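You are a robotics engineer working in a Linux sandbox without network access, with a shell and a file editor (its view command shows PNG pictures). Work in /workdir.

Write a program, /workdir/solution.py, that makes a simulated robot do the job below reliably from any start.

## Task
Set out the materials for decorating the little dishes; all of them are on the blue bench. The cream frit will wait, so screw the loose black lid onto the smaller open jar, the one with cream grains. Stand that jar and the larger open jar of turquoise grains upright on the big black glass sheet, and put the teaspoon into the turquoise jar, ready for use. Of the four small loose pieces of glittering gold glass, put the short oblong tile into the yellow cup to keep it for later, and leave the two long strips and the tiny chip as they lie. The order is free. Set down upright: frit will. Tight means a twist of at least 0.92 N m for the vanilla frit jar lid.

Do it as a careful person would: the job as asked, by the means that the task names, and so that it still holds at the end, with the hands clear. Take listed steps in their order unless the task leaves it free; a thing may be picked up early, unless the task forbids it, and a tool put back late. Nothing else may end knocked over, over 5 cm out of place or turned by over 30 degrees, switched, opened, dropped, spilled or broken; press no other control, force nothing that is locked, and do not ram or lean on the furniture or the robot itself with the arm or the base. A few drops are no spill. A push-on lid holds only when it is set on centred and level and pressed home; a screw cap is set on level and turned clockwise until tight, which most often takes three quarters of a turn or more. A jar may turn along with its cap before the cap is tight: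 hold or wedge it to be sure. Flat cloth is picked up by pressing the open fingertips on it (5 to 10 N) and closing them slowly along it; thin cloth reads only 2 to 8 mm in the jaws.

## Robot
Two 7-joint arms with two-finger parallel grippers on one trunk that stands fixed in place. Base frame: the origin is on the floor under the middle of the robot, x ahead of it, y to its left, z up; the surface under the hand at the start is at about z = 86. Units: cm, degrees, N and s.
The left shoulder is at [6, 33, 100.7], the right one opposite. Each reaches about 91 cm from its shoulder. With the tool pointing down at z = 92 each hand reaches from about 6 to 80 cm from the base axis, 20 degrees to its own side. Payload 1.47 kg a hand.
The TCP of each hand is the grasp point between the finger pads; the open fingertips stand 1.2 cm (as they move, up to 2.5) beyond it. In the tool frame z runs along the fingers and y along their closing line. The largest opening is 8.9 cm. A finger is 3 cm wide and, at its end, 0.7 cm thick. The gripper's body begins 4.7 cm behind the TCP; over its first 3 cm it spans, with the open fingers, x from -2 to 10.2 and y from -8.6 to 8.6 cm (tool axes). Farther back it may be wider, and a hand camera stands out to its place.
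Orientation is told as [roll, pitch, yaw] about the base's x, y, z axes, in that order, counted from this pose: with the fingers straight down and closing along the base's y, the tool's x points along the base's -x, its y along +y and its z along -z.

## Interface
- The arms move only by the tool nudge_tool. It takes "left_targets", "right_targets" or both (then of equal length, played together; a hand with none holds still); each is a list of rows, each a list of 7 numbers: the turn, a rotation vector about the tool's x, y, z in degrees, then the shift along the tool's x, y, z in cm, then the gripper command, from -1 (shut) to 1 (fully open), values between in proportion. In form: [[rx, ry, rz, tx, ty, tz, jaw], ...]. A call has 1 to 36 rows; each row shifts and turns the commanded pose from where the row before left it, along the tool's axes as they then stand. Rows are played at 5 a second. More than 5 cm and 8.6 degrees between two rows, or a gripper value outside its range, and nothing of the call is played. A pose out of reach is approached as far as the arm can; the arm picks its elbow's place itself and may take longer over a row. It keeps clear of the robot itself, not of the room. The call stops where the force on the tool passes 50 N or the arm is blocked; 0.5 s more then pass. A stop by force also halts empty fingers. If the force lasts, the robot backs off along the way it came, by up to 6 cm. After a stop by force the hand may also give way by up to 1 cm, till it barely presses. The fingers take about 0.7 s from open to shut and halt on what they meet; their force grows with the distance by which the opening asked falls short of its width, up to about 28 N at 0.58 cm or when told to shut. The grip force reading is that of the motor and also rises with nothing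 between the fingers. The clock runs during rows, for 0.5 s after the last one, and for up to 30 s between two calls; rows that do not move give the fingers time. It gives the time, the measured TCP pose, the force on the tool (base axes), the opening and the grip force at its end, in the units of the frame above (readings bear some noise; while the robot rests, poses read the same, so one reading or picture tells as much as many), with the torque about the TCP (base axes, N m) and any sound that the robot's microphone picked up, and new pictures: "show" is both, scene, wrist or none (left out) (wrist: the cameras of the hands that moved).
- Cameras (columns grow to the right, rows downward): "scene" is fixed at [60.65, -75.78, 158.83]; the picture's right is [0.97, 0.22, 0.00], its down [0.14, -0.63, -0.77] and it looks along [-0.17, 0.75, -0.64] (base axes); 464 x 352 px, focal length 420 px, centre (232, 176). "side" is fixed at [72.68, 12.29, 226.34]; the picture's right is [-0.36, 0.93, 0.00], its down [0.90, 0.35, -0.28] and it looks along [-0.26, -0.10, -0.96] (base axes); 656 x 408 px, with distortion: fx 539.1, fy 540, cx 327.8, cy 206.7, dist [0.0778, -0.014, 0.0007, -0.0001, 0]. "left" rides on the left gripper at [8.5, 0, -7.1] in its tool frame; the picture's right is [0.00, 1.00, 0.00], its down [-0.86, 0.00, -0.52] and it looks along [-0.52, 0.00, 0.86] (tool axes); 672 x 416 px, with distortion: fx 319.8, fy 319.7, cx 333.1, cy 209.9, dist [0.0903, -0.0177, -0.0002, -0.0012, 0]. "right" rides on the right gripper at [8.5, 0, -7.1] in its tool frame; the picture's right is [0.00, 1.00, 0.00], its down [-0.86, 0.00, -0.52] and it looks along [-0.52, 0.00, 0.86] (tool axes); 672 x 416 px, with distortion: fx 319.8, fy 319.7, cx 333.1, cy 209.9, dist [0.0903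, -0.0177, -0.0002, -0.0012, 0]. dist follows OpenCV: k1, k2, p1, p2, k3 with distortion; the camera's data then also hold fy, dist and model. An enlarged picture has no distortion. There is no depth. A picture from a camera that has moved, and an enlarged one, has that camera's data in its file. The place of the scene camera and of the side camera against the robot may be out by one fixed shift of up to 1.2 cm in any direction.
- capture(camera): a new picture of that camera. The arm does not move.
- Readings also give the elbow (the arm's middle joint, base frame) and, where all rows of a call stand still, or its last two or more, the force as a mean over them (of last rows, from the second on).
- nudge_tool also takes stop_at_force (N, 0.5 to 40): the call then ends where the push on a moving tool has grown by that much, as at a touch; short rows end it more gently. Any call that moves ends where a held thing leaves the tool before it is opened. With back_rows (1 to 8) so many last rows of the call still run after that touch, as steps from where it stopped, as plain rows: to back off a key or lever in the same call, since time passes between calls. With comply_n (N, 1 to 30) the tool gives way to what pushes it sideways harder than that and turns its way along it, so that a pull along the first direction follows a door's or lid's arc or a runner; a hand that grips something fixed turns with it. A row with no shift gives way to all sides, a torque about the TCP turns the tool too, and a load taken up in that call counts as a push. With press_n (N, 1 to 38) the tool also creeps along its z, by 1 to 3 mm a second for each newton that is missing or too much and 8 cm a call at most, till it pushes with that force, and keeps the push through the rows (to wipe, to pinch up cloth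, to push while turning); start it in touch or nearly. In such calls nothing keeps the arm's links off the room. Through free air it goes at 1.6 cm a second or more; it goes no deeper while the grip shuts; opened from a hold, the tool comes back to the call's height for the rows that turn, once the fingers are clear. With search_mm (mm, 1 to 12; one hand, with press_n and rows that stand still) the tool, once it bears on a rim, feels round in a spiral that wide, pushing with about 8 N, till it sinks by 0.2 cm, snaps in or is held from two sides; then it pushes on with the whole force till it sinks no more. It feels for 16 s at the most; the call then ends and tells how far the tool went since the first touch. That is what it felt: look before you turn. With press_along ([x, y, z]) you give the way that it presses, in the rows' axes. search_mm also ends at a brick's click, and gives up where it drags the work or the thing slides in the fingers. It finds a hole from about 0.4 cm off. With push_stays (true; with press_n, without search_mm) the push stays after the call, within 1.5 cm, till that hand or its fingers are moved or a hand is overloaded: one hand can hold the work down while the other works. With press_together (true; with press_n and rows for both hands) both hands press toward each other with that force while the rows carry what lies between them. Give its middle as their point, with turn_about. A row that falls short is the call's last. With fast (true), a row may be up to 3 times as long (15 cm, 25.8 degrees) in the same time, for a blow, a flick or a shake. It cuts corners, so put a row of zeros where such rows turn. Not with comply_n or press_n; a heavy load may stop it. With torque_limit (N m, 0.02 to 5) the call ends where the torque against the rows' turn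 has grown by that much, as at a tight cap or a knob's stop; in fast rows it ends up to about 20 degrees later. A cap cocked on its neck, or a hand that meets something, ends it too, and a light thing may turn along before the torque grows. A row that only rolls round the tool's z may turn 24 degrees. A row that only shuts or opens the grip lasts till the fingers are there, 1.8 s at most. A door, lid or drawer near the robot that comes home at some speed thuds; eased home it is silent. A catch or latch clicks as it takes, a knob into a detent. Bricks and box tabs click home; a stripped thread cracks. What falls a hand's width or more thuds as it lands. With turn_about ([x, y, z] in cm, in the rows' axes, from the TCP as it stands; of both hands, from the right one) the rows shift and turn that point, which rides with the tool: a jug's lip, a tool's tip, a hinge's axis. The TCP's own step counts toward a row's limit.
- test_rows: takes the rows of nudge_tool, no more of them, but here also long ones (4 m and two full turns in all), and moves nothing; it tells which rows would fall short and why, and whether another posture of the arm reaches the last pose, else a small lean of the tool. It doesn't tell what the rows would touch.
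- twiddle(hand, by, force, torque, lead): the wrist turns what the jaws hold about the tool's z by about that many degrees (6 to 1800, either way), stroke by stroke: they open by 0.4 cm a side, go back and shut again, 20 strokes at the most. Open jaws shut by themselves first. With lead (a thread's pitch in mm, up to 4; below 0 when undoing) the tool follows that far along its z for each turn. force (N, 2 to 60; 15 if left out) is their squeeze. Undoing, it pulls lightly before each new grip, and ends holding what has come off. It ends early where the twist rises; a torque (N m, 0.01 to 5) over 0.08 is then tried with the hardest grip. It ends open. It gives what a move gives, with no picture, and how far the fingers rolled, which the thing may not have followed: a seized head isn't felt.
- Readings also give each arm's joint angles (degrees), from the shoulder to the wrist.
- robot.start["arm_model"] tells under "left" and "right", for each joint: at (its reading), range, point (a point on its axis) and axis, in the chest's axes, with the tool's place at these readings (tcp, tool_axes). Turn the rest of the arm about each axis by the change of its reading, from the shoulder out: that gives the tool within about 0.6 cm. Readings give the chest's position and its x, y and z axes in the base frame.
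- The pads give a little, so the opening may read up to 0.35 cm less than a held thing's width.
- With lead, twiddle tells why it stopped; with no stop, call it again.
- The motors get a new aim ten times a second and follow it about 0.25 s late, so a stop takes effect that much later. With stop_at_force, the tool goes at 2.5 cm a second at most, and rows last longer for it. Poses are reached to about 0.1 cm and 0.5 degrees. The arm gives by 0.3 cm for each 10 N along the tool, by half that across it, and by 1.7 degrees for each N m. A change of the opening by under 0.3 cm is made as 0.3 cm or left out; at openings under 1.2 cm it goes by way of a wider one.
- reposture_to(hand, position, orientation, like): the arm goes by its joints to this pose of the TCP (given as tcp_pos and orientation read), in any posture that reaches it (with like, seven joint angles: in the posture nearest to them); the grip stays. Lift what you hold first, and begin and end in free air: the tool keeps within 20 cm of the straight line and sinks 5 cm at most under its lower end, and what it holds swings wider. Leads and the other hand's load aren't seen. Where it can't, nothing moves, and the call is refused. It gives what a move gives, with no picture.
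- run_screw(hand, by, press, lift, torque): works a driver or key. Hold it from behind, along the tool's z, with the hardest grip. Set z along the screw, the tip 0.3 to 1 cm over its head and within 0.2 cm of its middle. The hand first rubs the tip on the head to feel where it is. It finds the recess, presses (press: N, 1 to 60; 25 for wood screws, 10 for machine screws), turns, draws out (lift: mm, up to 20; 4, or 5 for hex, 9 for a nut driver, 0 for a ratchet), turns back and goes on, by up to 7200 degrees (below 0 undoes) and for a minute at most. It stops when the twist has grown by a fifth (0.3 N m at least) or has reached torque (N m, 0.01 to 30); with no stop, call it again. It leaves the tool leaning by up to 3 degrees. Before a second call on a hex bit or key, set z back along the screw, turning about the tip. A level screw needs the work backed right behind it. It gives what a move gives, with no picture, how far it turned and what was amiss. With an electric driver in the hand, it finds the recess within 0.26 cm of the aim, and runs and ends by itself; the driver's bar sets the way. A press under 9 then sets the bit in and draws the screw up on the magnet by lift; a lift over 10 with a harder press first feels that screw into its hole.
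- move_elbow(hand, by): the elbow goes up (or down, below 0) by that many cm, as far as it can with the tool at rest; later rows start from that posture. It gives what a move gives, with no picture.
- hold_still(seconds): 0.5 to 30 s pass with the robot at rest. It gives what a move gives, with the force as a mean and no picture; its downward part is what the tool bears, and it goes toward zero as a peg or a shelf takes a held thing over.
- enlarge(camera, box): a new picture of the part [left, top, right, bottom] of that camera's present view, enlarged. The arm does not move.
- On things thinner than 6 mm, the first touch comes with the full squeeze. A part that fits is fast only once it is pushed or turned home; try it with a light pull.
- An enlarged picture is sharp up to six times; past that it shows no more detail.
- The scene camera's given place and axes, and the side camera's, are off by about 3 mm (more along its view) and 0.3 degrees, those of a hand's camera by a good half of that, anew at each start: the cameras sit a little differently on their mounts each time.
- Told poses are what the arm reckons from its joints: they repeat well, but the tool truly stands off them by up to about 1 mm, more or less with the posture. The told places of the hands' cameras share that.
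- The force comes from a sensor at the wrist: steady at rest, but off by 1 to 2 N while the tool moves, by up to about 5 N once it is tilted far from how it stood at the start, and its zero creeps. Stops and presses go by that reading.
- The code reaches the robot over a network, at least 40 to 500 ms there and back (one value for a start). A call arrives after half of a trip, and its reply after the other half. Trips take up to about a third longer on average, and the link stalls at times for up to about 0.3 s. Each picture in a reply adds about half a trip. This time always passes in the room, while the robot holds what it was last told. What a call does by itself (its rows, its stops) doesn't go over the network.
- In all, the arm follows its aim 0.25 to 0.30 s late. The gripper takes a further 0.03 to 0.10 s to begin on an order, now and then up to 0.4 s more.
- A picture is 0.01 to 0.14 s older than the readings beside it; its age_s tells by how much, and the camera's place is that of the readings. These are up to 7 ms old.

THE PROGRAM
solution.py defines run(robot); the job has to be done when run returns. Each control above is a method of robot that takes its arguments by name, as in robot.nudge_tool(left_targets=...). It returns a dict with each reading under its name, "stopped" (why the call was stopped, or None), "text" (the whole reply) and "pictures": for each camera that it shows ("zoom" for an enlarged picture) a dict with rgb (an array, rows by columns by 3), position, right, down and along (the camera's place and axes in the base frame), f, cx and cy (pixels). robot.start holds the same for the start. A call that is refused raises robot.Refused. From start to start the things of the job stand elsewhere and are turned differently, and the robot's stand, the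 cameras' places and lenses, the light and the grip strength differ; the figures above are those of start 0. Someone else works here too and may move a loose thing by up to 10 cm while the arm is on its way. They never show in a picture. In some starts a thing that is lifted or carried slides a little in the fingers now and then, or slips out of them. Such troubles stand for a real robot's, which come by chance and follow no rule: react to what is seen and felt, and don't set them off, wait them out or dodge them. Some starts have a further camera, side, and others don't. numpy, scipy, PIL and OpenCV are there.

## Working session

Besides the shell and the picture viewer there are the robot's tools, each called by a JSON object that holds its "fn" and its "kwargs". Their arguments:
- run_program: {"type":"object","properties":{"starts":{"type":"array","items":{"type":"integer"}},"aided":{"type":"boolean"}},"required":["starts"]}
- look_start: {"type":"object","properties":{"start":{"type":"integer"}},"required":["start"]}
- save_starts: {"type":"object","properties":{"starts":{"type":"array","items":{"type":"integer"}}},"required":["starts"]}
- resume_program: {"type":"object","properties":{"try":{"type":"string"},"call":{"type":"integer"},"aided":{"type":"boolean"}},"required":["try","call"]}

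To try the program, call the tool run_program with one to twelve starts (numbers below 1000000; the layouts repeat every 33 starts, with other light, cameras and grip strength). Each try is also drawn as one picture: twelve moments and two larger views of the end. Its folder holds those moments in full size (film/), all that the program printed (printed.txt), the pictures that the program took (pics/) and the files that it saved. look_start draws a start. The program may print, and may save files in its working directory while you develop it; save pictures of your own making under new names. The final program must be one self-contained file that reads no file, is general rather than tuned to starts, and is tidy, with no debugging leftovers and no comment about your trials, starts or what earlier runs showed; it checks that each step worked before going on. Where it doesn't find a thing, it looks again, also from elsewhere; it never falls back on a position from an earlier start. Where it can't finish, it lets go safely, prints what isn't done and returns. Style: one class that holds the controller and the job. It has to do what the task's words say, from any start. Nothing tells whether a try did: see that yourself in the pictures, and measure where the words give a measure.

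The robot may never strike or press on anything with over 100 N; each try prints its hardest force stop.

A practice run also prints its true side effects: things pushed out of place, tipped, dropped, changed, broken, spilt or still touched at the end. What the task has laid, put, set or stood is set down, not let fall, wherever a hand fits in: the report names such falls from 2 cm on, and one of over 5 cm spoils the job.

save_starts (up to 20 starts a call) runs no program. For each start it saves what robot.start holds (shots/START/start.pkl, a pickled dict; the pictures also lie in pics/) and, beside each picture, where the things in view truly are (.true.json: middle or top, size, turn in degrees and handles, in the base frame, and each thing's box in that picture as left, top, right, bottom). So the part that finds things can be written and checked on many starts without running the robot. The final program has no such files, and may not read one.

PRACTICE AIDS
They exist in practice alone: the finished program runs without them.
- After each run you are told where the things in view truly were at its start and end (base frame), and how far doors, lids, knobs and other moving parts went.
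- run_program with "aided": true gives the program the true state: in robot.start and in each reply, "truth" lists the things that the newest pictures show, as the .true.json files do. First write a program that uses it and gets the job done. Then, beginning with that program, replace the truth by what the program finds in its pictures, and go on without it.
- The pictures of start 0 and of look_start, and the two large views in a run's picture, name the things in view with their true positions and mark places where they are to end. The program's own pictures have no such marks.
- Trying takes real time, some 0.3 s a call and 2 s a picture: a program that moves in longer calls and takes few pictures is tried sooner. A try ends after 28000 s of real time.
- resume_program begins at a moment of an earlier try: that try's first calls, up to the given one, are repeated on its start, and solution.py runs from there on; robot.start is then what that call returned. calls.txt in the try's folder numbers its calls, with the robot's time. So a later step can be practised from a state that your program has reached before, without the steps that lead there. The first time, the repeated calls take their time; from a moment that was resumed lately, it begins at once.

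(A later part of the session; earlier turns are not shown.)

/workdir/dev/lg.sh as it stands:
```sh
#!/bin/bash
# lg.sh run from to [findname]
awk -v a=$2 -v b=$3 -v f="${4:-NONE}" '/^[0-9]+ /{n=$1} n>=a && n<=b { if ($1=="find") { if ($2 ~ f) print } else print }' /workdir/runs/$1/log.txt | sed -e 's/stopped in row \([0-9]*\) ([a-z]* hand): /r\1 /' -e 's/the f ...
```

```bash
cd /workdir && for r in 015_start5 015_start12 015_start16; do echo "=== $r"; grep -v "find " runs/$r/log.txt | grep -B5 -A0 "FREE HANDS" | sed -e 's/stopped in row \([0-9]*\) ([a-z]* hand): /r\1 /' -e "s/capture {'camera': '[a-z]*'}/CAP/" | cut -c1-200 | head -40; done
```

```text
=== 015_start5
10 33.2 keep_tile>touch_down l n16 p=[66.65,19.24,88.71] o=[-0.1,0.1,-123.7] F=[-0.6,0.2,0.4] M=[-0.01,-0.05,-0.01] w=2.36 g=0.2 q7=42 STOP r12 the force on the tool changed by as much as was asked; t
11 34.4 keep_tile>grasp>set_jaws l n2 p=[66.65,19.24,88.72] o=[-0.1,0.1,-123.7] F=[-0.1,0.1,0.0] M=[0.0,0.0,-0.01] w=1.8 g=8.0 q7=42 
12 35.3 keep_tile>grasp l n1 p=[66.65,19.24,88.72] o=[-0.1,0.1,-123.7] F=[-0.1,-0.1,-0.1] M=[0.01,-0.01,-0.01] w=1.8 g=8.6 q7=42 
13 36.8 keep_tile l n4 p=[66.62,19.2,90.21] o=[-0.1,0.1,-123.7] F=[0.1,0.0,-0.3] M=[0.0,0.03,-0.01] w=1.8 g=8.2 q7=42 
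14 38.6 keep_tile>skim l n24 p=[63.22,23.63,90.23] o=[0.0,0.1,-123.7] F=[0.2,-0.4,-0.2] M=[0.06,0.04,-0.01] w=1.48 g=0.1 q7=36 STOP r6 the held thing left the tool; the commanded pose is now the 
FREE HANDS
--
73 188.4 put_spoon r n10 p=[42.16,-44.51,90.5] o=[-0.2,29.9,-27.7] F=[0.3,-0.5,-0.1] M=[0.06,0.04,-0.02] w=2.8 g=0.1 q7=-136 
74 191.6 put_spoon>touch_down r n15 p=[42.17,-44.49,88.91] o=[-0.2,29.9,-27.6] F=[0.1,-1.1,0.3] M=[0.11,0.0,-0.05] w=2.8 g=0.0 q7=-136 STOP r13 the force on the tool changed by as much as was asked; t
75 192.7 put_spoon>grasp>set_jaws r n2 p=[42.17,-44.49,88.91] o=[-0.2,29.9,-27.6] F=[0.0,-0.6,-0.2] M=[0.09,0.01,-0.04] w=0.0 g=22.5 q7=-136 
76 193.7 put_spoon>grasp r n1 p=[42.17,-44.49,88.91] o=[-0.2,29.9,-27.6] F=[-0.1,-0.7,-0.2] M=[0.1,0.0,-0.05] w=0.0 g=22.3 q7=-136 
77 195.0 put_spoon>grasp>set_jaws r n2 p=[42.18,-44.49,88.93] o=[-0.2,29.9,-27.6] F=[0.2,-0.8,0.3] M=[0.08,0.0,-0.04] w=1.4 g=0.0 q7=-136 
FREE HANDS
--
127 locate>search>surveys CAP tile[45.0,47.3,86.5]/-131/0 cup[44.8,47.2,88.8]/-68/0 van[45.8,5.3,90.5]/46/0 tur[58.4,-9.7,91.8]/111/0 spn[60.0,-10.8,95.3]/154/72 lid[56.1,10.5,87.1]/-148/180
128 315.4 surveys>to_viewpoint>fly l n13 p=[57.92,14.09,112.81] o=[0.1,0.0,179.9] F=[0.1,0.0,-0.1] M=[0.01,0.02,-0.01] w=7.72 g=0.1 q7=-8 
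129 locate>search>surveys CAP tile[45.0,47.3,86.5]/-131/0 cup[44.8,47.2,88.8]/-68/0 van[45.8,5.3,90.5]/46/0 tur[58.4,-9.7,91.8]/111/0 spn[60.0,-10.8,95.3]/154/72 lid[56.1,10.5,87.1]/-148/180
130 320.9 surveys>to_viewpoint>fly l n20 p=[37.8,50.13,119.68] o=[0.1,-0.1,-45.0] F=[0.0,0.2,-0.4] M=[-0.01,0.0,-0.01] w=7.72 g=0.0 q7=62 
131 locate>search>surveys CAP tile[45.0,47.3,86.5]/-131/0 cup[44.8,47.2,88.8]/-68/0 van[45.8,5.3,90.5]/46/0 tur[58.4,-9.7,91.8]/111/0 spn[60.0,-10.8,95.3]/154/72
FREE HANDS
--
136 locate>search>surveys CAP tile[45.0,47.3,86.5]/-131/0 cup[44.8,47.2,88.8]/-68/0 van[45.8,5.3,90.5]/46/0 tur[58.4,-9.7,91.8]/111/0 spn[60.0,-10.8,95.3]/154/72 lid[56.1,10.5,87.1]/-148/180
137 340.2 surveys>to_viewpoint>fly l n13 p=[57.96,14.19,112.96] o=[0.2,0.1,-179.7] F=[0.0,0.3,-0.5] M=[-0.02,0.01,-0.02] w=7.72 g=0.0 q7=34 
138 locate>search>surveys CAP tile[45.0,47.3,86.5]/-131/0 cup[44.8,47.2,88.8]/-68/0 van[45.8,5.3,90.5]/46/0 tur[58.4,-9.7,91.8]/111/0 spn[60.0,-10.8,95.3]/154/72 lid[56.1,10.5,87.1]/-148/180
139 345.8 surveys>to_viewpoint>fly l n20 p=[37.8,50.09,119.84] o=[0.0,-0.4,-44.9] F=[0.1,-0.2,-0.6] M=[0.03,0.01,-0.01] w=7.72 g=0.0 q7=96 
140 locate>search>surveys CAP tile[45.0,47.3,86.5]/-131/0 cup[44.8,47.2,88.8]/-68/0 van[45.8,5.3,90.5]/46/0 tur[58.4,-9.7,91.8]/111/0 spn[60.0,-10.8,95.3]/154/72
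FREE HANDS
--
145 locate>search>surveys CAP tile[45.0,47.3,86.5]/-131/0 cup[44.8,47.2,88.8]/-68/0 van[45.8,5.3,90.5]/46/0 tur[58.4,-9.7,91.8]/111/0 spn[60.0,-10.8,95.3]/154/72 lid[56.1,10.5,87.1]/-148/180
146 365.4 surveys>to_viewpoint>fly l n14 p=[58.06,14.23,113.19] o=[0.4,0.1,-179.9] F=[-0.3,0.4,-0.5] M=[-0.05,-0.05,-0.02] w=7.72 g=0.0 q7=32 
147 locate>search>surveys CAP tile[45.0,47.3,86.5]/-131/0 cup[44.8,47.2,88.8]/-68/0 van[45.8,5.3,90.5]/46/0 tur[58.4,-9.7,91.8]/111/0 spn[60.0,-10.8,95.3]/154/72 lid[56.1,10.5,87.1]/-148/180
148 371.0 surveys>to_viewpoint>fly l n20 p=[37.84,50.18,120.07] o=[0.0,-0.1,-44.6] F=[0.0,0.0,-0.5] M=[-0.01,0.0,-0.02] w=7.72 g=0.1 q7=98 
149 locate>search>surveys CAP tile[45.0,47.3,86.5]/-131/0 cup[44.8,47.2,88.8]/-68/0 van[45.8,5.3,90.5]/46/0 tur[58.4,-9.7,91.8]/111/0 spn[60.0,-10.8,95.3]/154/72
FREE HANDS
=== 015_start12
10 32.3 keep_tile>touch_down l n16 p=[66.83,9.54,88.81] o=[0.1,-0.1,-123.7] F=[-0.3,-0.1,0.9] M=[0.04,-0.01,0.0] w=2.37 g=0.0 q7=65 STOP r11 the force on the tool changed by as much as was asked; the 
11 33.3 keep_tile>grasp>set_jaws l n2 p=[66.82,9.55,88.82] o=[0.1,-0.1,-123.7] F=[-0.2,0.1,0.5] M=[0.0,-0.01,0.0] w=1.79 g=11.1 q7=65 
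12 34.1 keep_tile>grasp l n1 p=[66.82,9.55,88.82] o=[0.1,-0.1,-123.7] F=[-0.3,0.0,0.2] M=[0.02,-0.03,0.0] w=1.79 g=10.3 q7=65 
13 35.6 keep_tile l n4 p=[66.81,9.48,90.28] o=[0.1,-0.1,-123.7] F=[0.0,-0.1,-0.1] M=[0.02,0.0,0.0] w=1.79 g=10.4 q7=65 
14 37.1 keep_tile>skim l n15 p=[62.9,12.2,90.23] o=[0.0,-0.1,-123.8] F=[0.0,0.1,0.1] M=[-0.01,0.01,0.0] w=1.51 g=0.2 q7=63 STOP r5 the held thing left the tool; the commanded pose is now the 
FREE HANDS
--
76 186.4 put_spoon>grasp>set_jaws r n2 p=[43.09,-46.51,88.88] o=[0.0,30.1,39.1] F=[-0.2,-0.2,0.3] M=[0.02,0.02,-0.01] w=0.81 g=27.8 q7=142 
77 187.3 put_spoon>grasp r n1 p=[43.09,-46.51,88.88] o=[0.0,30.1,39.1] F=[-0.3,-0.4,0.2] M=[0.03,0.0,-0.02] w=0.81 g=27.9 q7=142 
78 188.9 put_spoon r n5 p=[43.1,-46.51,90.84] o=[0.0,30.0,39.1] F=[-0.1,-0.4,-0.5] M=[0.04,-0.01,0.0] w=0.81 g=28.7 q7=141 
79 192.3 put_spoon>skim r n14 p=[49.77,-35.43,90.84] o=[0.0,30.1,39.1] F=[-0.2,-0.4,-0.3] M=[0.06,-0.04,-0.01] w=0.81 g=27.4 q7=148 
80 194.0 locate>sight>fly r n11 p=[54.39,-27.63,99.78] o=[0.2,15.1,51.7] F=[0.6,0.0,-0.3] M=[0.01,0.09,-0.01] w=0.0 g=21.5 q7=139 STOP r7 the held thing left the tool; the commanded pose is now the
FREE HANDS
--
86 209.6 surveys>to_viewpoint>fly r n9 p=[34.98,-12.02,127.01] o=[0.1,0.2,0.1] F=[0.6,-0.4,-0.1] M=[0.07,0.08,0.0] w=2.81 g=0.1 q7=-141 
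87 locate>search>surveys CAP tile[45.3,25.2,86.5]/-109/0 cup[45.1,24.9,88.8]/70/0 van[47.7,-0.4,90.5]/96/0 tur[58.8,-20.0,91.8]/45/0 spn[53.4,-31.0,86.7]/-138/13
88 219.5 locate>sight>fly r n36 p=[50.36,-28.1,106.1] o=[0.2,0.0,95.1] F=[0.8,-0.1,0.4] M=[0.03,0.11,0.0] w=2.81 g=0.0 q7=92 
89 222.1 locate>sight>fly r n10 p=[53.37,-31.3,100.04] o=[-0.1,-0.3,43.5] F=[0.5,-0.4,-0.2] M=[0.07,0.08,0.0] w=2.81 g=0.0 q7=138 
90 put_spoon>locate>sight CAP tile[45.3,25.2,86.5]/-109/0 cup[45.1,24.9,88.8]/70/0 van[47.7,-0.4,90.5]/96/0 tur[58.8,-20.0,91.8]/45/0 spn[53.4,-31.0,86.7]/-138/13 cup[76.5,-58.5,88.8]/-90/0 lid[41.0,9
FREE HANDS
91 224.5 freed>free_hands>withdraw r n5 p=[53.37,-31.25,107.11] o=[0.0,-0.2,43.5] F=[0.8,-0.4,-0.2] M=[0.07,0.12,-0.01] w=2.81 g=0.0 q7=139 
92 225.9 locate>sight>fly r n4 p=[53.32,-31.15,100.04] o=[0.0,-0.1,43.5] F=[0.5,-0.4,-0.3] M=[0.07,0.07,0.0] w=2.81 g=0.1 q7=139 
93 put_spoon>locate>sight CAP tile[45.3,25.2,86.5]/-109/0 cup[45.1,24.9,88.8]/70/0 van[47.7,-0.4,90.5]/96/0 tur[58.8,-20.0,91.8]/45/0 spn[53.4,-31.0,86.7]/-138/13 cup[76.5,-58.5,88.8]/-90/0 lid[41.0,9
FREE HANDS
--
174 413.4 park>to_viewpoint>fly l n36 p=[41.14,42.58,118.06] o=[0.2,0.0,-89.6] F=[0.1,0.4,0.7] M=[-0.05,0.0,0.0] w=8.48 g=0.0 q7=92 
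175 415.4 park>to_viewpoint>fly l n7 p=[37.89,49.97,120.12] o=[0.2,-0.2,-45.0] F=[-0.2,0.1,0.5] M=[-0.02,-0.03,0.0] w=8.48 g=0.0 q7=123 
176 417.0 put_spoon>set_jaws r n2 p=[38.04,-50.0,119.96] o=[0.2,0.1,45.0] F=[0.8,-0.7,0.3] M=[0.1,0.13,0.0] w=2.76 g=0.0 q7=108 
177 420.0 locate>sight>fly r n12 p=[53.25,-31.2,100.04] o=[0.1,0.0,43.4] F=[0.8,-1.0,0.2] M=[0.16,0.11,0.01] w=2.76 g=0.1 q7=139 
178 put_spoon>locate>sight CAP tile[45.3,25.2,86.5]/-109/0 cup[45.1,24.9,88.8]/70/0 van[61.5,-2.3,90.8]/-2/0 tur[58.8,-20.0,91.8]/45/0 spn[53.4,-31.0,86.7]/-138/13 lid[61.5,-2.3,94.9]/-90/0 cup[76.5,-
FREE HANDS
=== 015_start16
42 tile_is_kept>locate>sight CAP tile[49.3,24.0,86.5]/-120/0 cup[49.5,24.0,88.8]/34/0 van[40.6,-5.8,90.5]/83/0 tur[52.2,-16.9,91.5]/81/0 spn[36.4,-33.2,86.7]/171/0 lid[46.0,14.0,86.8]/-90/0
43 102.8 surveys>to_viewpoint>fly l n11 p=[34.98,12.0,126.85] o=[0.0,-0.1,0.0] F=[0.1,-0.6,0.0] M=[0.07,0.03,-0.01] w=1.32 g=0.1 q7=-160 
44 locate>search>surveys CAP tile[49.3,24.0,86.5]/-120/0 cup[49.5,24.0,88.8]/34/0 van[40.6,-5.8,90.5]/83/0 tur[52.2,-16.9,91.5]/81/0 spn[36.4,-33.2,86.7]/171/0 lid[46.0,14.0,86.8]/-90/0
45 108.3 locate>sight>fly l n11 p=[55.91,23.9,101.85] o=[0.0,0.1,0.1] F=[0.2,-0.5,-0.1] M=[0.07,0.02,-0.01] w=1.32 g=0.2 q7=-164 
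46 tile_is_kept>locate>sight CAP tile[49.3,24.0,86.5]/-120/0 cup[49.5,24.0,88.8]/34/0 van[40.6,-5.8,90.5]/83/0 tur[52.2,-16.9,91.5]/81/0 spn[36.4,-33.2,86.7]/171/0 lid[46.0,14.0,86.8]/-90/0
FREE HANDS
--
69 tile_is_kept>locate>sight CAP tile[49.3,24.0,86.5]/-120/0 cup[49.5,24.0,88.8]/34/0 van[40.6,-5.8,90.5]/83/0 tur[52.2,-16.9,91.5]/81/0 spn[36.4,-33.2,86.7]/171/0 lid[46.0,14.0,86.8]/-90/0
70 159.9 surveys>to_viewpoint>fly l n11 p=[35.0,11.98,126.87] o=[0.0,0.0,0.0] F=[0.2,0.1,-0.1] M=[-0.02,0.03,-0.02] w=2.31 g=0.1 q7=-163 
71 locate>search>surveys CAP tile[49.3,24.0,86.5]/-120/0 cup[49.5,24.0,88.8]/34/0 van[40.6,-5.8,90.5]/83/0 tur[52.2,-16.9,91.5]/81/0 spn[36.4,-33.2,86.7]/171/0 lid[46.0,14.0,86.8]/-90/0
72 165.3 locate>sight>fly l n11 p=[55.97,23.86,101.78] o=[0.0,0.1,0.1] F=[0.1,0.1,-0.2] M=[-0.03,0.02,0.0] w=2.31 g=0.0 q7=-162 
73 tile_is_kept>locate>sight CAP tile[49.3,24.0,86.5]/-120/0 cup[49.5,24.0,88.8]/34/0 van[40.6,-5.8,90.5]/83/0 tur[52.2,-16.9,91.5]/81/0 spn[36.4,-33.2,86.7]/171/0 lid[46.0,14.0,86.8]/-90/0
FREE HANDS
--
94 tile_is_kept>locate>sight CAP tile[49.3,24.0,86.5]/-120/0 cup[49.5,24.0,88.8]/34/0 van[40.6,-5.8,90.5]/83/0 tur[52.2,-16.9,91.5]/81/0 spn[36.4,-33.2,86.7]/171/0 lid[46.0,14.0,86.8]/-90/0
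95 214.5 surveys>to_viewpoint>fly l n11 p=[35.01,11.79,126.78] o=[0.0,-0.1,0.0] F=[-0.4,-0.1,-0.4] M=[0.0,-0.04,-0.02] w=2.31 g=0.0 q7=-164 
96 locate>search>surveys CAP tile[49.3,24.0,86.5]/-120/0 cup[49.5,24.0,88.8]/34/0 van[40.6,-5.8,90.5]/83/0 tur[52.2,-16.9,91.5]/81/0 spn[36.4,-33.2,86.7]/171/0 lid[46.0,14.0,86.8]/-90/0
97 219.8 locate>sight>fly l n11 p=[56.01,23.83,101.88] o=[0.0,0.1,0.1] F=[-0.2,0.4,0.0] M=[-0.04,-0.04,-0.01] w=2.31 g=0.1 q7=-160 
98 tile_is_kept>locate>sight CAP tile[49.3,24.0,86.5]/-120/0 cup[49.5,24.0,88.8]/34/0 van[40.6,-5.8,90.5]/83/0 tur[52.2,-16.9,91.5]/81/0 spn[36.4,-33.2,86.7]/171/0 lid[46.0,14.0,86.8]/-90/0
FREE HANDS
--
125 294.8 put_spoon>touch_down r n15 p=[39.97,-33.89,88.94] o=[-0.1,30.3,-8.8] F=[1.0,0.4,0.3] M=[-0.02,0.17,0.06] w=2.79 g=0.0 q7=-175 STOP r12 the force on the tool changed by as much as was asked; 
126 295.9 put_spoon>grasp>set_jaws r n2 p=[39.98,-33.89,88.96] o=[-0.1,30.3,-8.8] F=[1.5,0.3,0.3] M=[0.0,0.17,0.04] w=0.84 g=27.2 q7=-175 
127 296.9 put_spoon>grasp r n1 p=[39.98,-33.89,88.96] o=[-0.1,30.3,-8.9] F=[1.3,0.3,0.3] M=[-0.01,0.14,0.04] w=0.84 g=27.8 q7=-175 
128 298.7 put_spoon r n5 p=[39.94,-33.9,90.94] o=[-0.1,30.2,-8.8] F=[1.2,0.2,-0.4] M=[0.0,0.15,0.05] w=0.84 g=28.1 q7=-175 
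129 300.6 locate>sight>fly r n12 p=[51.1,-22.79,97.61] o=[0.2,16.2,-17.5] F=[0.6,0.0,-0.3] M=[0.02,0.1,0.02] w=0.0 g=21.2 q7=-154 STOP r6 the held thing left the tool; the commanded pose is now the
FREE HANDS
--
250 keep_tile>locate>sight CAP tile[49.3,24.0,86.5]/-120/0 cup[49.5,24.0,88.8]/34/0 van[64.3,5.3,90.8]/-17/0 tur[64.3,-9.5,91.8]/81/0 spn[66.1,-10.5,95.1]/154/75 lid[64.3,5.3,94.9]/-91/0
251 596.0 surveys>to_viewpoint>fly l n16 p=[35.04,12.04,126.93] o=[0.0,-0.1,-0.2] F=[-0.2,-0.7,-0.6] M=[0.11,-0.03,-0.01] w=2.35 g=0.1 q7=-128 
252 locate>search>surveys CAP tile[49.3,24.0,86.5]/-120/0 cup[49.5,24.0,88.8]/34/0 van[64.3,5.3,90.8]/-17/0 tur[64.3,-9.5,91.8]/81/0 spn[66.1,-10.5,95.1]/154/75 lid[64.3,5.3,94.9]/-91/0
253 601.5 locate>sight>fly l n16 p=[70.13,11.12,96.99] o=[-0.1,0.2,44.8] F=[-0.1,-0.5,-0.7] M=[0.09,-0.02,-0.02] w=2.35 g=0.0 q7=-98 
254 keep_tile>locate>sight CAP tile[49.3,24.0,86.5]/-120/0 cup[49.5,24.0,88.8]/34/0 van[64.3,5.3,90.8]/-17/0 tur[64.3,-9.5,91.8]/81/0 spn[66.1,-10.5,95.1]/154/75 lid[64.3,5.3,94.9]/-91/0
FREE HANDS
```

```bash
cd /workdir && W=250 dev/lg.sh 015_start5 66 124 'spoon|lid|vanilla' | sed -e 's/tile\[[^ ]* cup\[[^ ]* //' 
```

```text
66 175.8 carry>release>set_jaws r n2 p=[58.24,-9.72,97.78] o=[0.1,-0.1,2.4] F=[-0.2,-0.5,-0.5] M=[0.07,-0.03,0.0] w=8.24 g=0.1 q7=-168 
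67 177.5 L>s>fly r n5 p=[58.22,-9.7,105.25] o=[-0.1,0.0,2.5] F=[0.3,-0.2,-0.7] M=[0.03,0.04,0.0] w=8.24 g=0.1 q7=-167 
68 stand_turquoise>L>s CAP van[46.5,5.9,90.5]/-136/0 tur[58.4,-9.7,91.8]/111/0 spn[39.4,-42.9,86.7]/152/0 lid[41.0,19.0,86.8]/-90/0
        find vanilla None
69 179.1 park>to_viewpoint>fly l n2 p=[38.02,49.99,119.97] o=[-0.1,0.1,-45.2] F=[0.3,0.2,-0.1] M=[-0.03,0.05,-0.01] w=1.16 g=0.0 q7=66 
70 180.6 put_spoon>set_jaws r n2 p=[58.21,-9.7,105.21] o=[-0.1,0.0,2.5] F=[0.3,-0.3,-0.7] M=[0.04,0.04,0.0] w=2.8 g=0.1 q7=-167 
71 184.3 L>s>fly r n15 p=[38.73,-43.04,100.13] o=[-0.2,0.0,-28.0] F=[0.1,-0.5,-0.4] M=[0.07,0.02,0.0] w=2.8 g=0.0 q7=-145 
72 put_spoon>L>s CAP van[46.5,5.9,90.5]/-136/0 tur[58.4,-9.7,91.8]/111/0 spn[39.4,-42.9,86.7]/152/0 cup[76.5,-48.5,88.8]/-90/0
        find spoon {'place': [39.12, -42.85], 'heading': 152.53, 'score': 0.98}
        find spoon {'place': [39.12, -42.85], 'heading': 152.53, 'score': 0.98}
73 188.4 put_spoon r n10 p=[42.16,-44.51,90.5] o=[-0.2,29.9,-27.7] F=[0.3,-0.5,-0.1] M=[0.06,0.04,-0.02] w=2.8 g=0.1 q7=-136 
74 191.6 put_spoon>touch_down r n15 p=[42.17,-44.49,88.91] o=[-0.2,29.9,-27.6] F=[0.1,-1.1,0.3] M=[0.11,0.0,-0.05] w=2.8 g=0.0 q7=-136 STOP r13 touch
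75 192.7 put_spoon>grasp>set_jaws r n2 p=[42.17,-44.49,88.91] o=[-0.2,29.9,-27.6] F=[0.0,-0.6,-0.2] M=[0.09,0.01,-0.04] w=0.0 g=22.5 q7=-136 
76 193.7 put_spoon>grasp r n1 p=[42.17,-44.49,88.91] o=[-0.2,29.9,-27.6] F=[-0.1,-0.7,-0.2] M=[0.1,0.0,-0.05] w=0.0 g=22.3 q7=-136 
77 195.0 put_spoon>grasp>set_jaws r n2 p=[42.18,-44.49,88.93] o=[-0.2,29.9,-27.6] F=[0.2,-0.8,0.3] M=[0.08,0.0,-0.04] w=1.4 g=0.0 q7=-136 
FREE HANDS
78 197.7 freed>free_hands>withdraw r n10 p=[42.14,-44.46,107.04] o=[-0.2,29.9,-27.6] F=[0.0,-0.2,0.0] M=[0.02,-0.01,-0.02] w=1.4 g=0.0 q7=-137 
79 198.8 park>to_viewpoint>fly l n2 p=[37.97,49.99,119.99] o=[-0.2,0.0,-45.2] F=[0.0,0.1,-0.2] M=[-0.01,0.0,-0.01] w=1.16 g=0.0 q7=66 
80 200.1 put_spoon>set_jaws r n2 p=[42.14,-44.48,107.02] o=[-0.2,29.9,-27.6] F=[0.1,-0.1,0.0] M=[0.01,0.0,-0.01] w=2.8 g=0.0 q7=-137 
81 203.4 surveys>to_viewpoint>fly r n13 p=[34.96,-12.0,126.99] o=[-0.1,-0.1,0.2] F=[0.0,-0.3,-0.3] M=[0.05,-0.01,0.0] w=2.8 g=0.1 q7=-130 
82 locate>search>surveys CAP van[46.5,5.9,90.5]/-136/0 tur[58.4,-9.7,91.8]/111/0 spn[46.3,-36.5,86.7]/150/18
        find lid {'place': [40.54, 18.77], 'score': 0.89, 'grown': -0.01}
        find spoon {'place': [45.83, -36.48], 'heading': 148.0, 'score': 0.95}
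        find vanilla {'place': [46.11, 5.8], 'score': 0.73, 'grown': 0.06}
83 209.2 L>s>fly r n14 p=[45.78,-36.5,99.97] o=[0.0,0.1,-31.9] F=[-0.1,-0.5,-0.2] M=[0.08,-0.01,-0.01] w=2.8 g=0.0 q7=-118 
84 put_spoon>L>s CAP van[46.5,5.9,90.5]/-136/0 tur[58.4,-9.7,91.8]/111/0 spn[46.3,-36.5,86.7]/150/18 cup[76.5,-48.5,88.8]/-90/0
        find spoon {'place': [46.0, -36.45], 'heading': 148.21, 'score': 0.96}
        find spoon {'place': [46.0, -36.45], 'heading': 148.21, 'score': 0.96}
85 212.8 put_spoon r n10 p=[48.9,-38.28,90.36] o=[0.0,30.3,-31.9] F=[0.2,-0.5,-0.5] M=[0.08,0.05,-0.03] w=2.8 g=0.1 q7=-128 
86 216.0 put_spoon>touch_down r n15 p=[48.92,-38.29,88.92] o=[0.0,30.2,-31.9] F=[0.0,-0.6,0.3] M=[0.07,0.01,-0.03] w=2.8 g=0.1 q7=-128 STOP r13 touch
87 217.6 put_spoon>grasp>set_jaws r n2 p=[48.93,-38.29,88.92] o=[0.0,30.2,-31.9] F=[0.2,-0.5,0.0] M=[0.07,0.03,-0.03] w=0.8 g=27.8 q7=-128 
88 218.5 put_spoon>grasp r n1 p=[48.93,-38.29,88.92] o=[0.0,30.2,-31.9] F=[0.2,-0.3,0.0] M=[0.05,0.02,-0.02] w=0.8 g=27.8 q7=-128 
89 220.2 put_spoon r n5 p=[48.88,-38.26,90.92] o=[0.0,30.2,-31.9] F=[0.2,-0.4,-0.6] M=[0.06,0.03,-0.02] w=0.8 g=27.8 q7=-128 
90 224.3 put_spoon>skim r n17 p=[53.63,-23.51,90.87] o=[0.0,30.2,-31.9] F=[0.1,-0.4,-0.2] M=[0.04,-0.01,-0.03] w=0.8 g=28.4 q7=-115 
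91 227.1 L>s>fly r n10 p=[58.07,-9.67,105.43] o=[-0.2,-0.1,-25.7] F=[-0.4,-0.4,-0.4] M=[0.05,-0.06,0.0] w=0.8 g=27.6 q7=-106 
92 put_spoon>L>s CAP van[46.5,5.9,90.5]/-136/0 tur[58.4,-9.7,91.8]/111/0 spn[56.6,-9.0,101.9]/156/35 lid[41.0,19.0,86.8]/-90/0
        find vanilla None
93 230.2 put_spoon>fly r n10 p=[57.96,-9.72,109.5] o=[-0.1,-50.0,-25.7] F=[-0.4,-0.6,-0.5] M=[0.06,-0.05,0.08] w=0.8 g=27.5 q7=-85 
94 234.1 put_spoon>touch_down r n16 p=[58.04,-9.76,101.58] o=[-0.1,-50.0,-25.7] F=[-0.1,-0.7,-0.1] M=[0.08,0.02,0.08] w=0.8 g=27.9 q7=-74 
95 238.1 put_spoon>touch_down r n23 p=[58.09,-9.72,98.72] o=[-0.1,-49.9,-25.8] F=[-0.5,0.0,0.6] M=[0.07,0.03,0.04] w=0.8 g=28.1 q7=-70 STOP r17 touch
96 239.2 put_spoon>release>set_jaws r n2 p=[58.11,-9.76,98.71] o=[-0.1,-49.9,-25.8] F=[0.0,-0.4,0.0] M=[0.04,0.01,0.04] w=1.64 g=0.0 q7=-70 
97 242.0 put_spoon r n10 p=[52.56,-7.04,103.85] o=[0.0,-49.9,-25.7] F=[0.0,-0.6,0.3] M=[0.08,0.03,0.06] w=1.64 g=0.1 q7=-74 
98 243.5 put_spoon>withdraw r n4 p=[52.55,-7.08,107.05] o=[0.0,-49.9,-25.8] F=[-0.1,-0.5,0.0] M=[0.06,-0.01,0.06] w=1.64 g=0.0 q7=-77 
99 245.8 L>s>fly r n8 p=[58.17,-9.74,109.99] o=[0.1,-0.3,-25.8] F=[-0.2,-0.6,-0.1] M=[0.09,-0.04,-0.01] w=1.64 g=0.0 q7=-109 
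100 put_spoon>L>s CAP van[46.5,5.9,90.5]/-136/0 tur[58.4,-9.7,91.8]/111/0 spn[60.0,-10.8,95.3]/155/73 lid[41.0,19.0,86.8]/-90/0
        find vanilla None
        find spoon None
101 254.5 park>to_viewpoint>fly r n36 p=[39.61,-46.91,119.39] o=[-0.4,-0.1,67.2] F=[0.1,-0.6,-0.2] M=[0.1,0.01,-0.01] w=1.64 g=0.0 q7=107 
102 256.0 park>to_viewpoint>fly r n4 p=[38.04,-49.99,120.11] o=[0.1,-0.3,44.9] F=[-0.2,-0.5,-0.4] M=[0.08,-0.04,-0.01] w=1.64 g=0.1 q7=123 
103 257.1 start_lid>take_round>set_jaws l n2 p=[37.96,49.99,119.97] o=[-0.2,0.0,-45.2] F=[0.0,-0.3,-0.6] M=[0.04,0.01,-0.01] w=8.56 g=0.1 q7=66 
104 264.1 L>s>fly l n31 p=[40.55,18.79,97.45] o=[0.0,-0.2,117.9] F=[-0.3,-0.2,-0.3] M=[0.04,-0.04,-0.01] w=8.56 g=0.1 q7=-75 
105 take_round>L>s CAP van[46.5,5.9,90.5]/-136/0 tur[58.4,-9.7,91.8]/111/0 spn[60.0,-10.9,95.3]/154/73 lid[41.0,19.0,86.8]/-90/0
        find lid {'place': [40.92, 18.86], 'score': 0.74, 'grown': -0.0}
        find vanilla None
        find lid {'place': [40.92, 18.86], 'score': 0.74, 'grown': -0.0}
106 270.2 L>s>fly l n25 p=[40.96,18.82,97.46] o=[0.2,0.1,-62.4] F=[-0.3,-0.3,-0.6] M=[0.04,-0.04,-0.01] w=8.56 g=0.1 q7=86 
107 take_round>L>s CAP van[46.5,5.9,90.5]/-136/0 tur[58.4,-9.7,91.8]/111/0 spn[60.0,-10.9,95.3]/154/73 lid[41.0,19.0,86.8]/-90/0
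        find lid {'place': [40.82, 19.03], 'score': 0.73, 'grown': -0.02}
        find vanilla None
        find lid {'place': [40.83, 19.03], 'score': 0.73, 'grown': -0.02}
108 272.9 start_lid>take_round l n8 p=[40.9,18.95,90.64] o=[0.2,0.1,-62.4] F=[0.0,-0.3,-0.4] M=[0.05,0.0,-0.02] w=8.56 g=0.0 q7=86 
109 275.2 start_lid>take_round l n8 p=[40.94,18.91,88.08] o=[0.2,0.1,-62.4] F=[-0.4,-0.1,-0.3] M=[0.02,-0.05,-0.01] w=8.56 g=0.1 q7=86 
110 276.8 take_round>grasp>set_jaws l n2 p=[40.94,18.92,88.08] o=[0.2,0.1,-62.4] F=[-0.1,0.0,-0.3] M=[0.01,-0.01,-0.01] w=6.56 g=28.1 q7=86 
111 277.8 start_lid>take_round>grasp l n1 p=[40.94,18.92,88.08] o=[0.2,0.1,-62.4] F=[-0.4,0.0,-0.3] M=[0.01,-0.05,-0.01] w=6.56 g=28.0 q7=86 
112 279.4 start_lid l n4 p=[40.93,18.93,89.59] o=[0.2,0.1,-62.4] F=[-0.2,-0.2,-0.8] M=[0.04,-0.02,-0.01] w=6.56 g=27.7 q7=86 
113 280.7 start_lid>skim l n3 p=[41.59,17.2,89.57] o=[0.2,0.1,-62.4] F=[0.3,-0.2,-0.6] M=[0.02,0.05,-0.01] w=6.56 g=28.2 q7=88 
114 283.4 L>s>fly l n10 p=[48.36,1.29,98.54] o=[0.1,-0.1,-64.1] F=[0.2,-0.4,-0.4] M=[0.05,0.03,-0.01] w=6.52 g=26.6 q7=110 
115 start_lid>L>s CAP van[46.5,5.9,90.5]/-136/0 tur[58.4,-9.7,91.8]/111/0 spn[60.0,-10.9,95.3]/154/73 lid[48.5,1.5,98.3]/-90/4
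        find vanilla {'place': [46.41, 5.74], 'score': 0.89, 'grown': 0.02}
        find vanilla {'place': [46.41, 5.74], 'score': 0.89, 'grown': 0.02}
116 286.2 start_lid>seat_lid l n8 p=[46.53,5.67,97.58] o=[0.0,0.3,-64.1] F=[-0.2,-0.2,-0.8] M=[0.03,-0.02,-0.01] w=6.52 g=26.2 q7=104 
117 287.6 start_lid>seat_lid l n3 p=[46.54,5.67,97.59] o=[0.0,0.3,-64.1] F=[-0.4,-0.3,-0.8] M=[0.06,-0.05,-0.01] w=6.52 g=26.3 q7=104 
118 291.4 start_lid>seat_lid>touch_down l n23 p=[46.54,5.69,96.23] o=[0.0,0.3,-64.1] F=[0.3,-0.1,-0.1] M=[0.05,0.04,-0.01] w=6.52 g=26.4 q7=103 STOP r16 touch
119 299.4 start_lid l n36 p=[46.53,5.57,96.2] o=[-0.2,0.3,33.2] F=[-1.2,-1.8,8.2] M=[-0.01,0.29,0.04] w=6.52 g=26.6 q7=-145 
120 301.2 start_lid>release>set_jaws l n2 p=[46.53,5.61,96.17] o=[-0.1,0.4,33.0] F=[0.0,0.0,-0.4] M=[0.0,0.0,-0.01] w=7.72 g=0.0 q7=-145 
121 302.4 park>to_viewpoint>fly r n2 p=[37.99,-49.99,120.02] o=[0.1,-0.3,45.0] F=[0.3,-0.7,-0.2] M=[0.1,0.04,0.0] w=1.64 g=0.0 q7=123 
122 304.1 L>s>fly l n5 p=[46.33,5.83,105.33] o=[-0.1,-0.1,33.6] F=[0.2,-0.2,-0.6] M=[0.03,0.04,-0.01] w=7.72 g=0.0 q7=-141 
123 tighten_lid>L>s CAP van[45.8,5.3,90.5]/46/0 tur[58.4,-9.7,91.8]/111/0 spn[60.0,-10.8,95.3]/154/72 lid[56.1,10.5,87.1]/-148/180
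124 307.1 surveys>to_viewpoint>fly l n9 p=[34.95,12.18,126.82] o=[-0.3,-0.1,0.2] F=[0.1,-0.1,-0.8] M=[0.03,0.01,-0.02] w=7.72 g=0.0 q7=-165 
```

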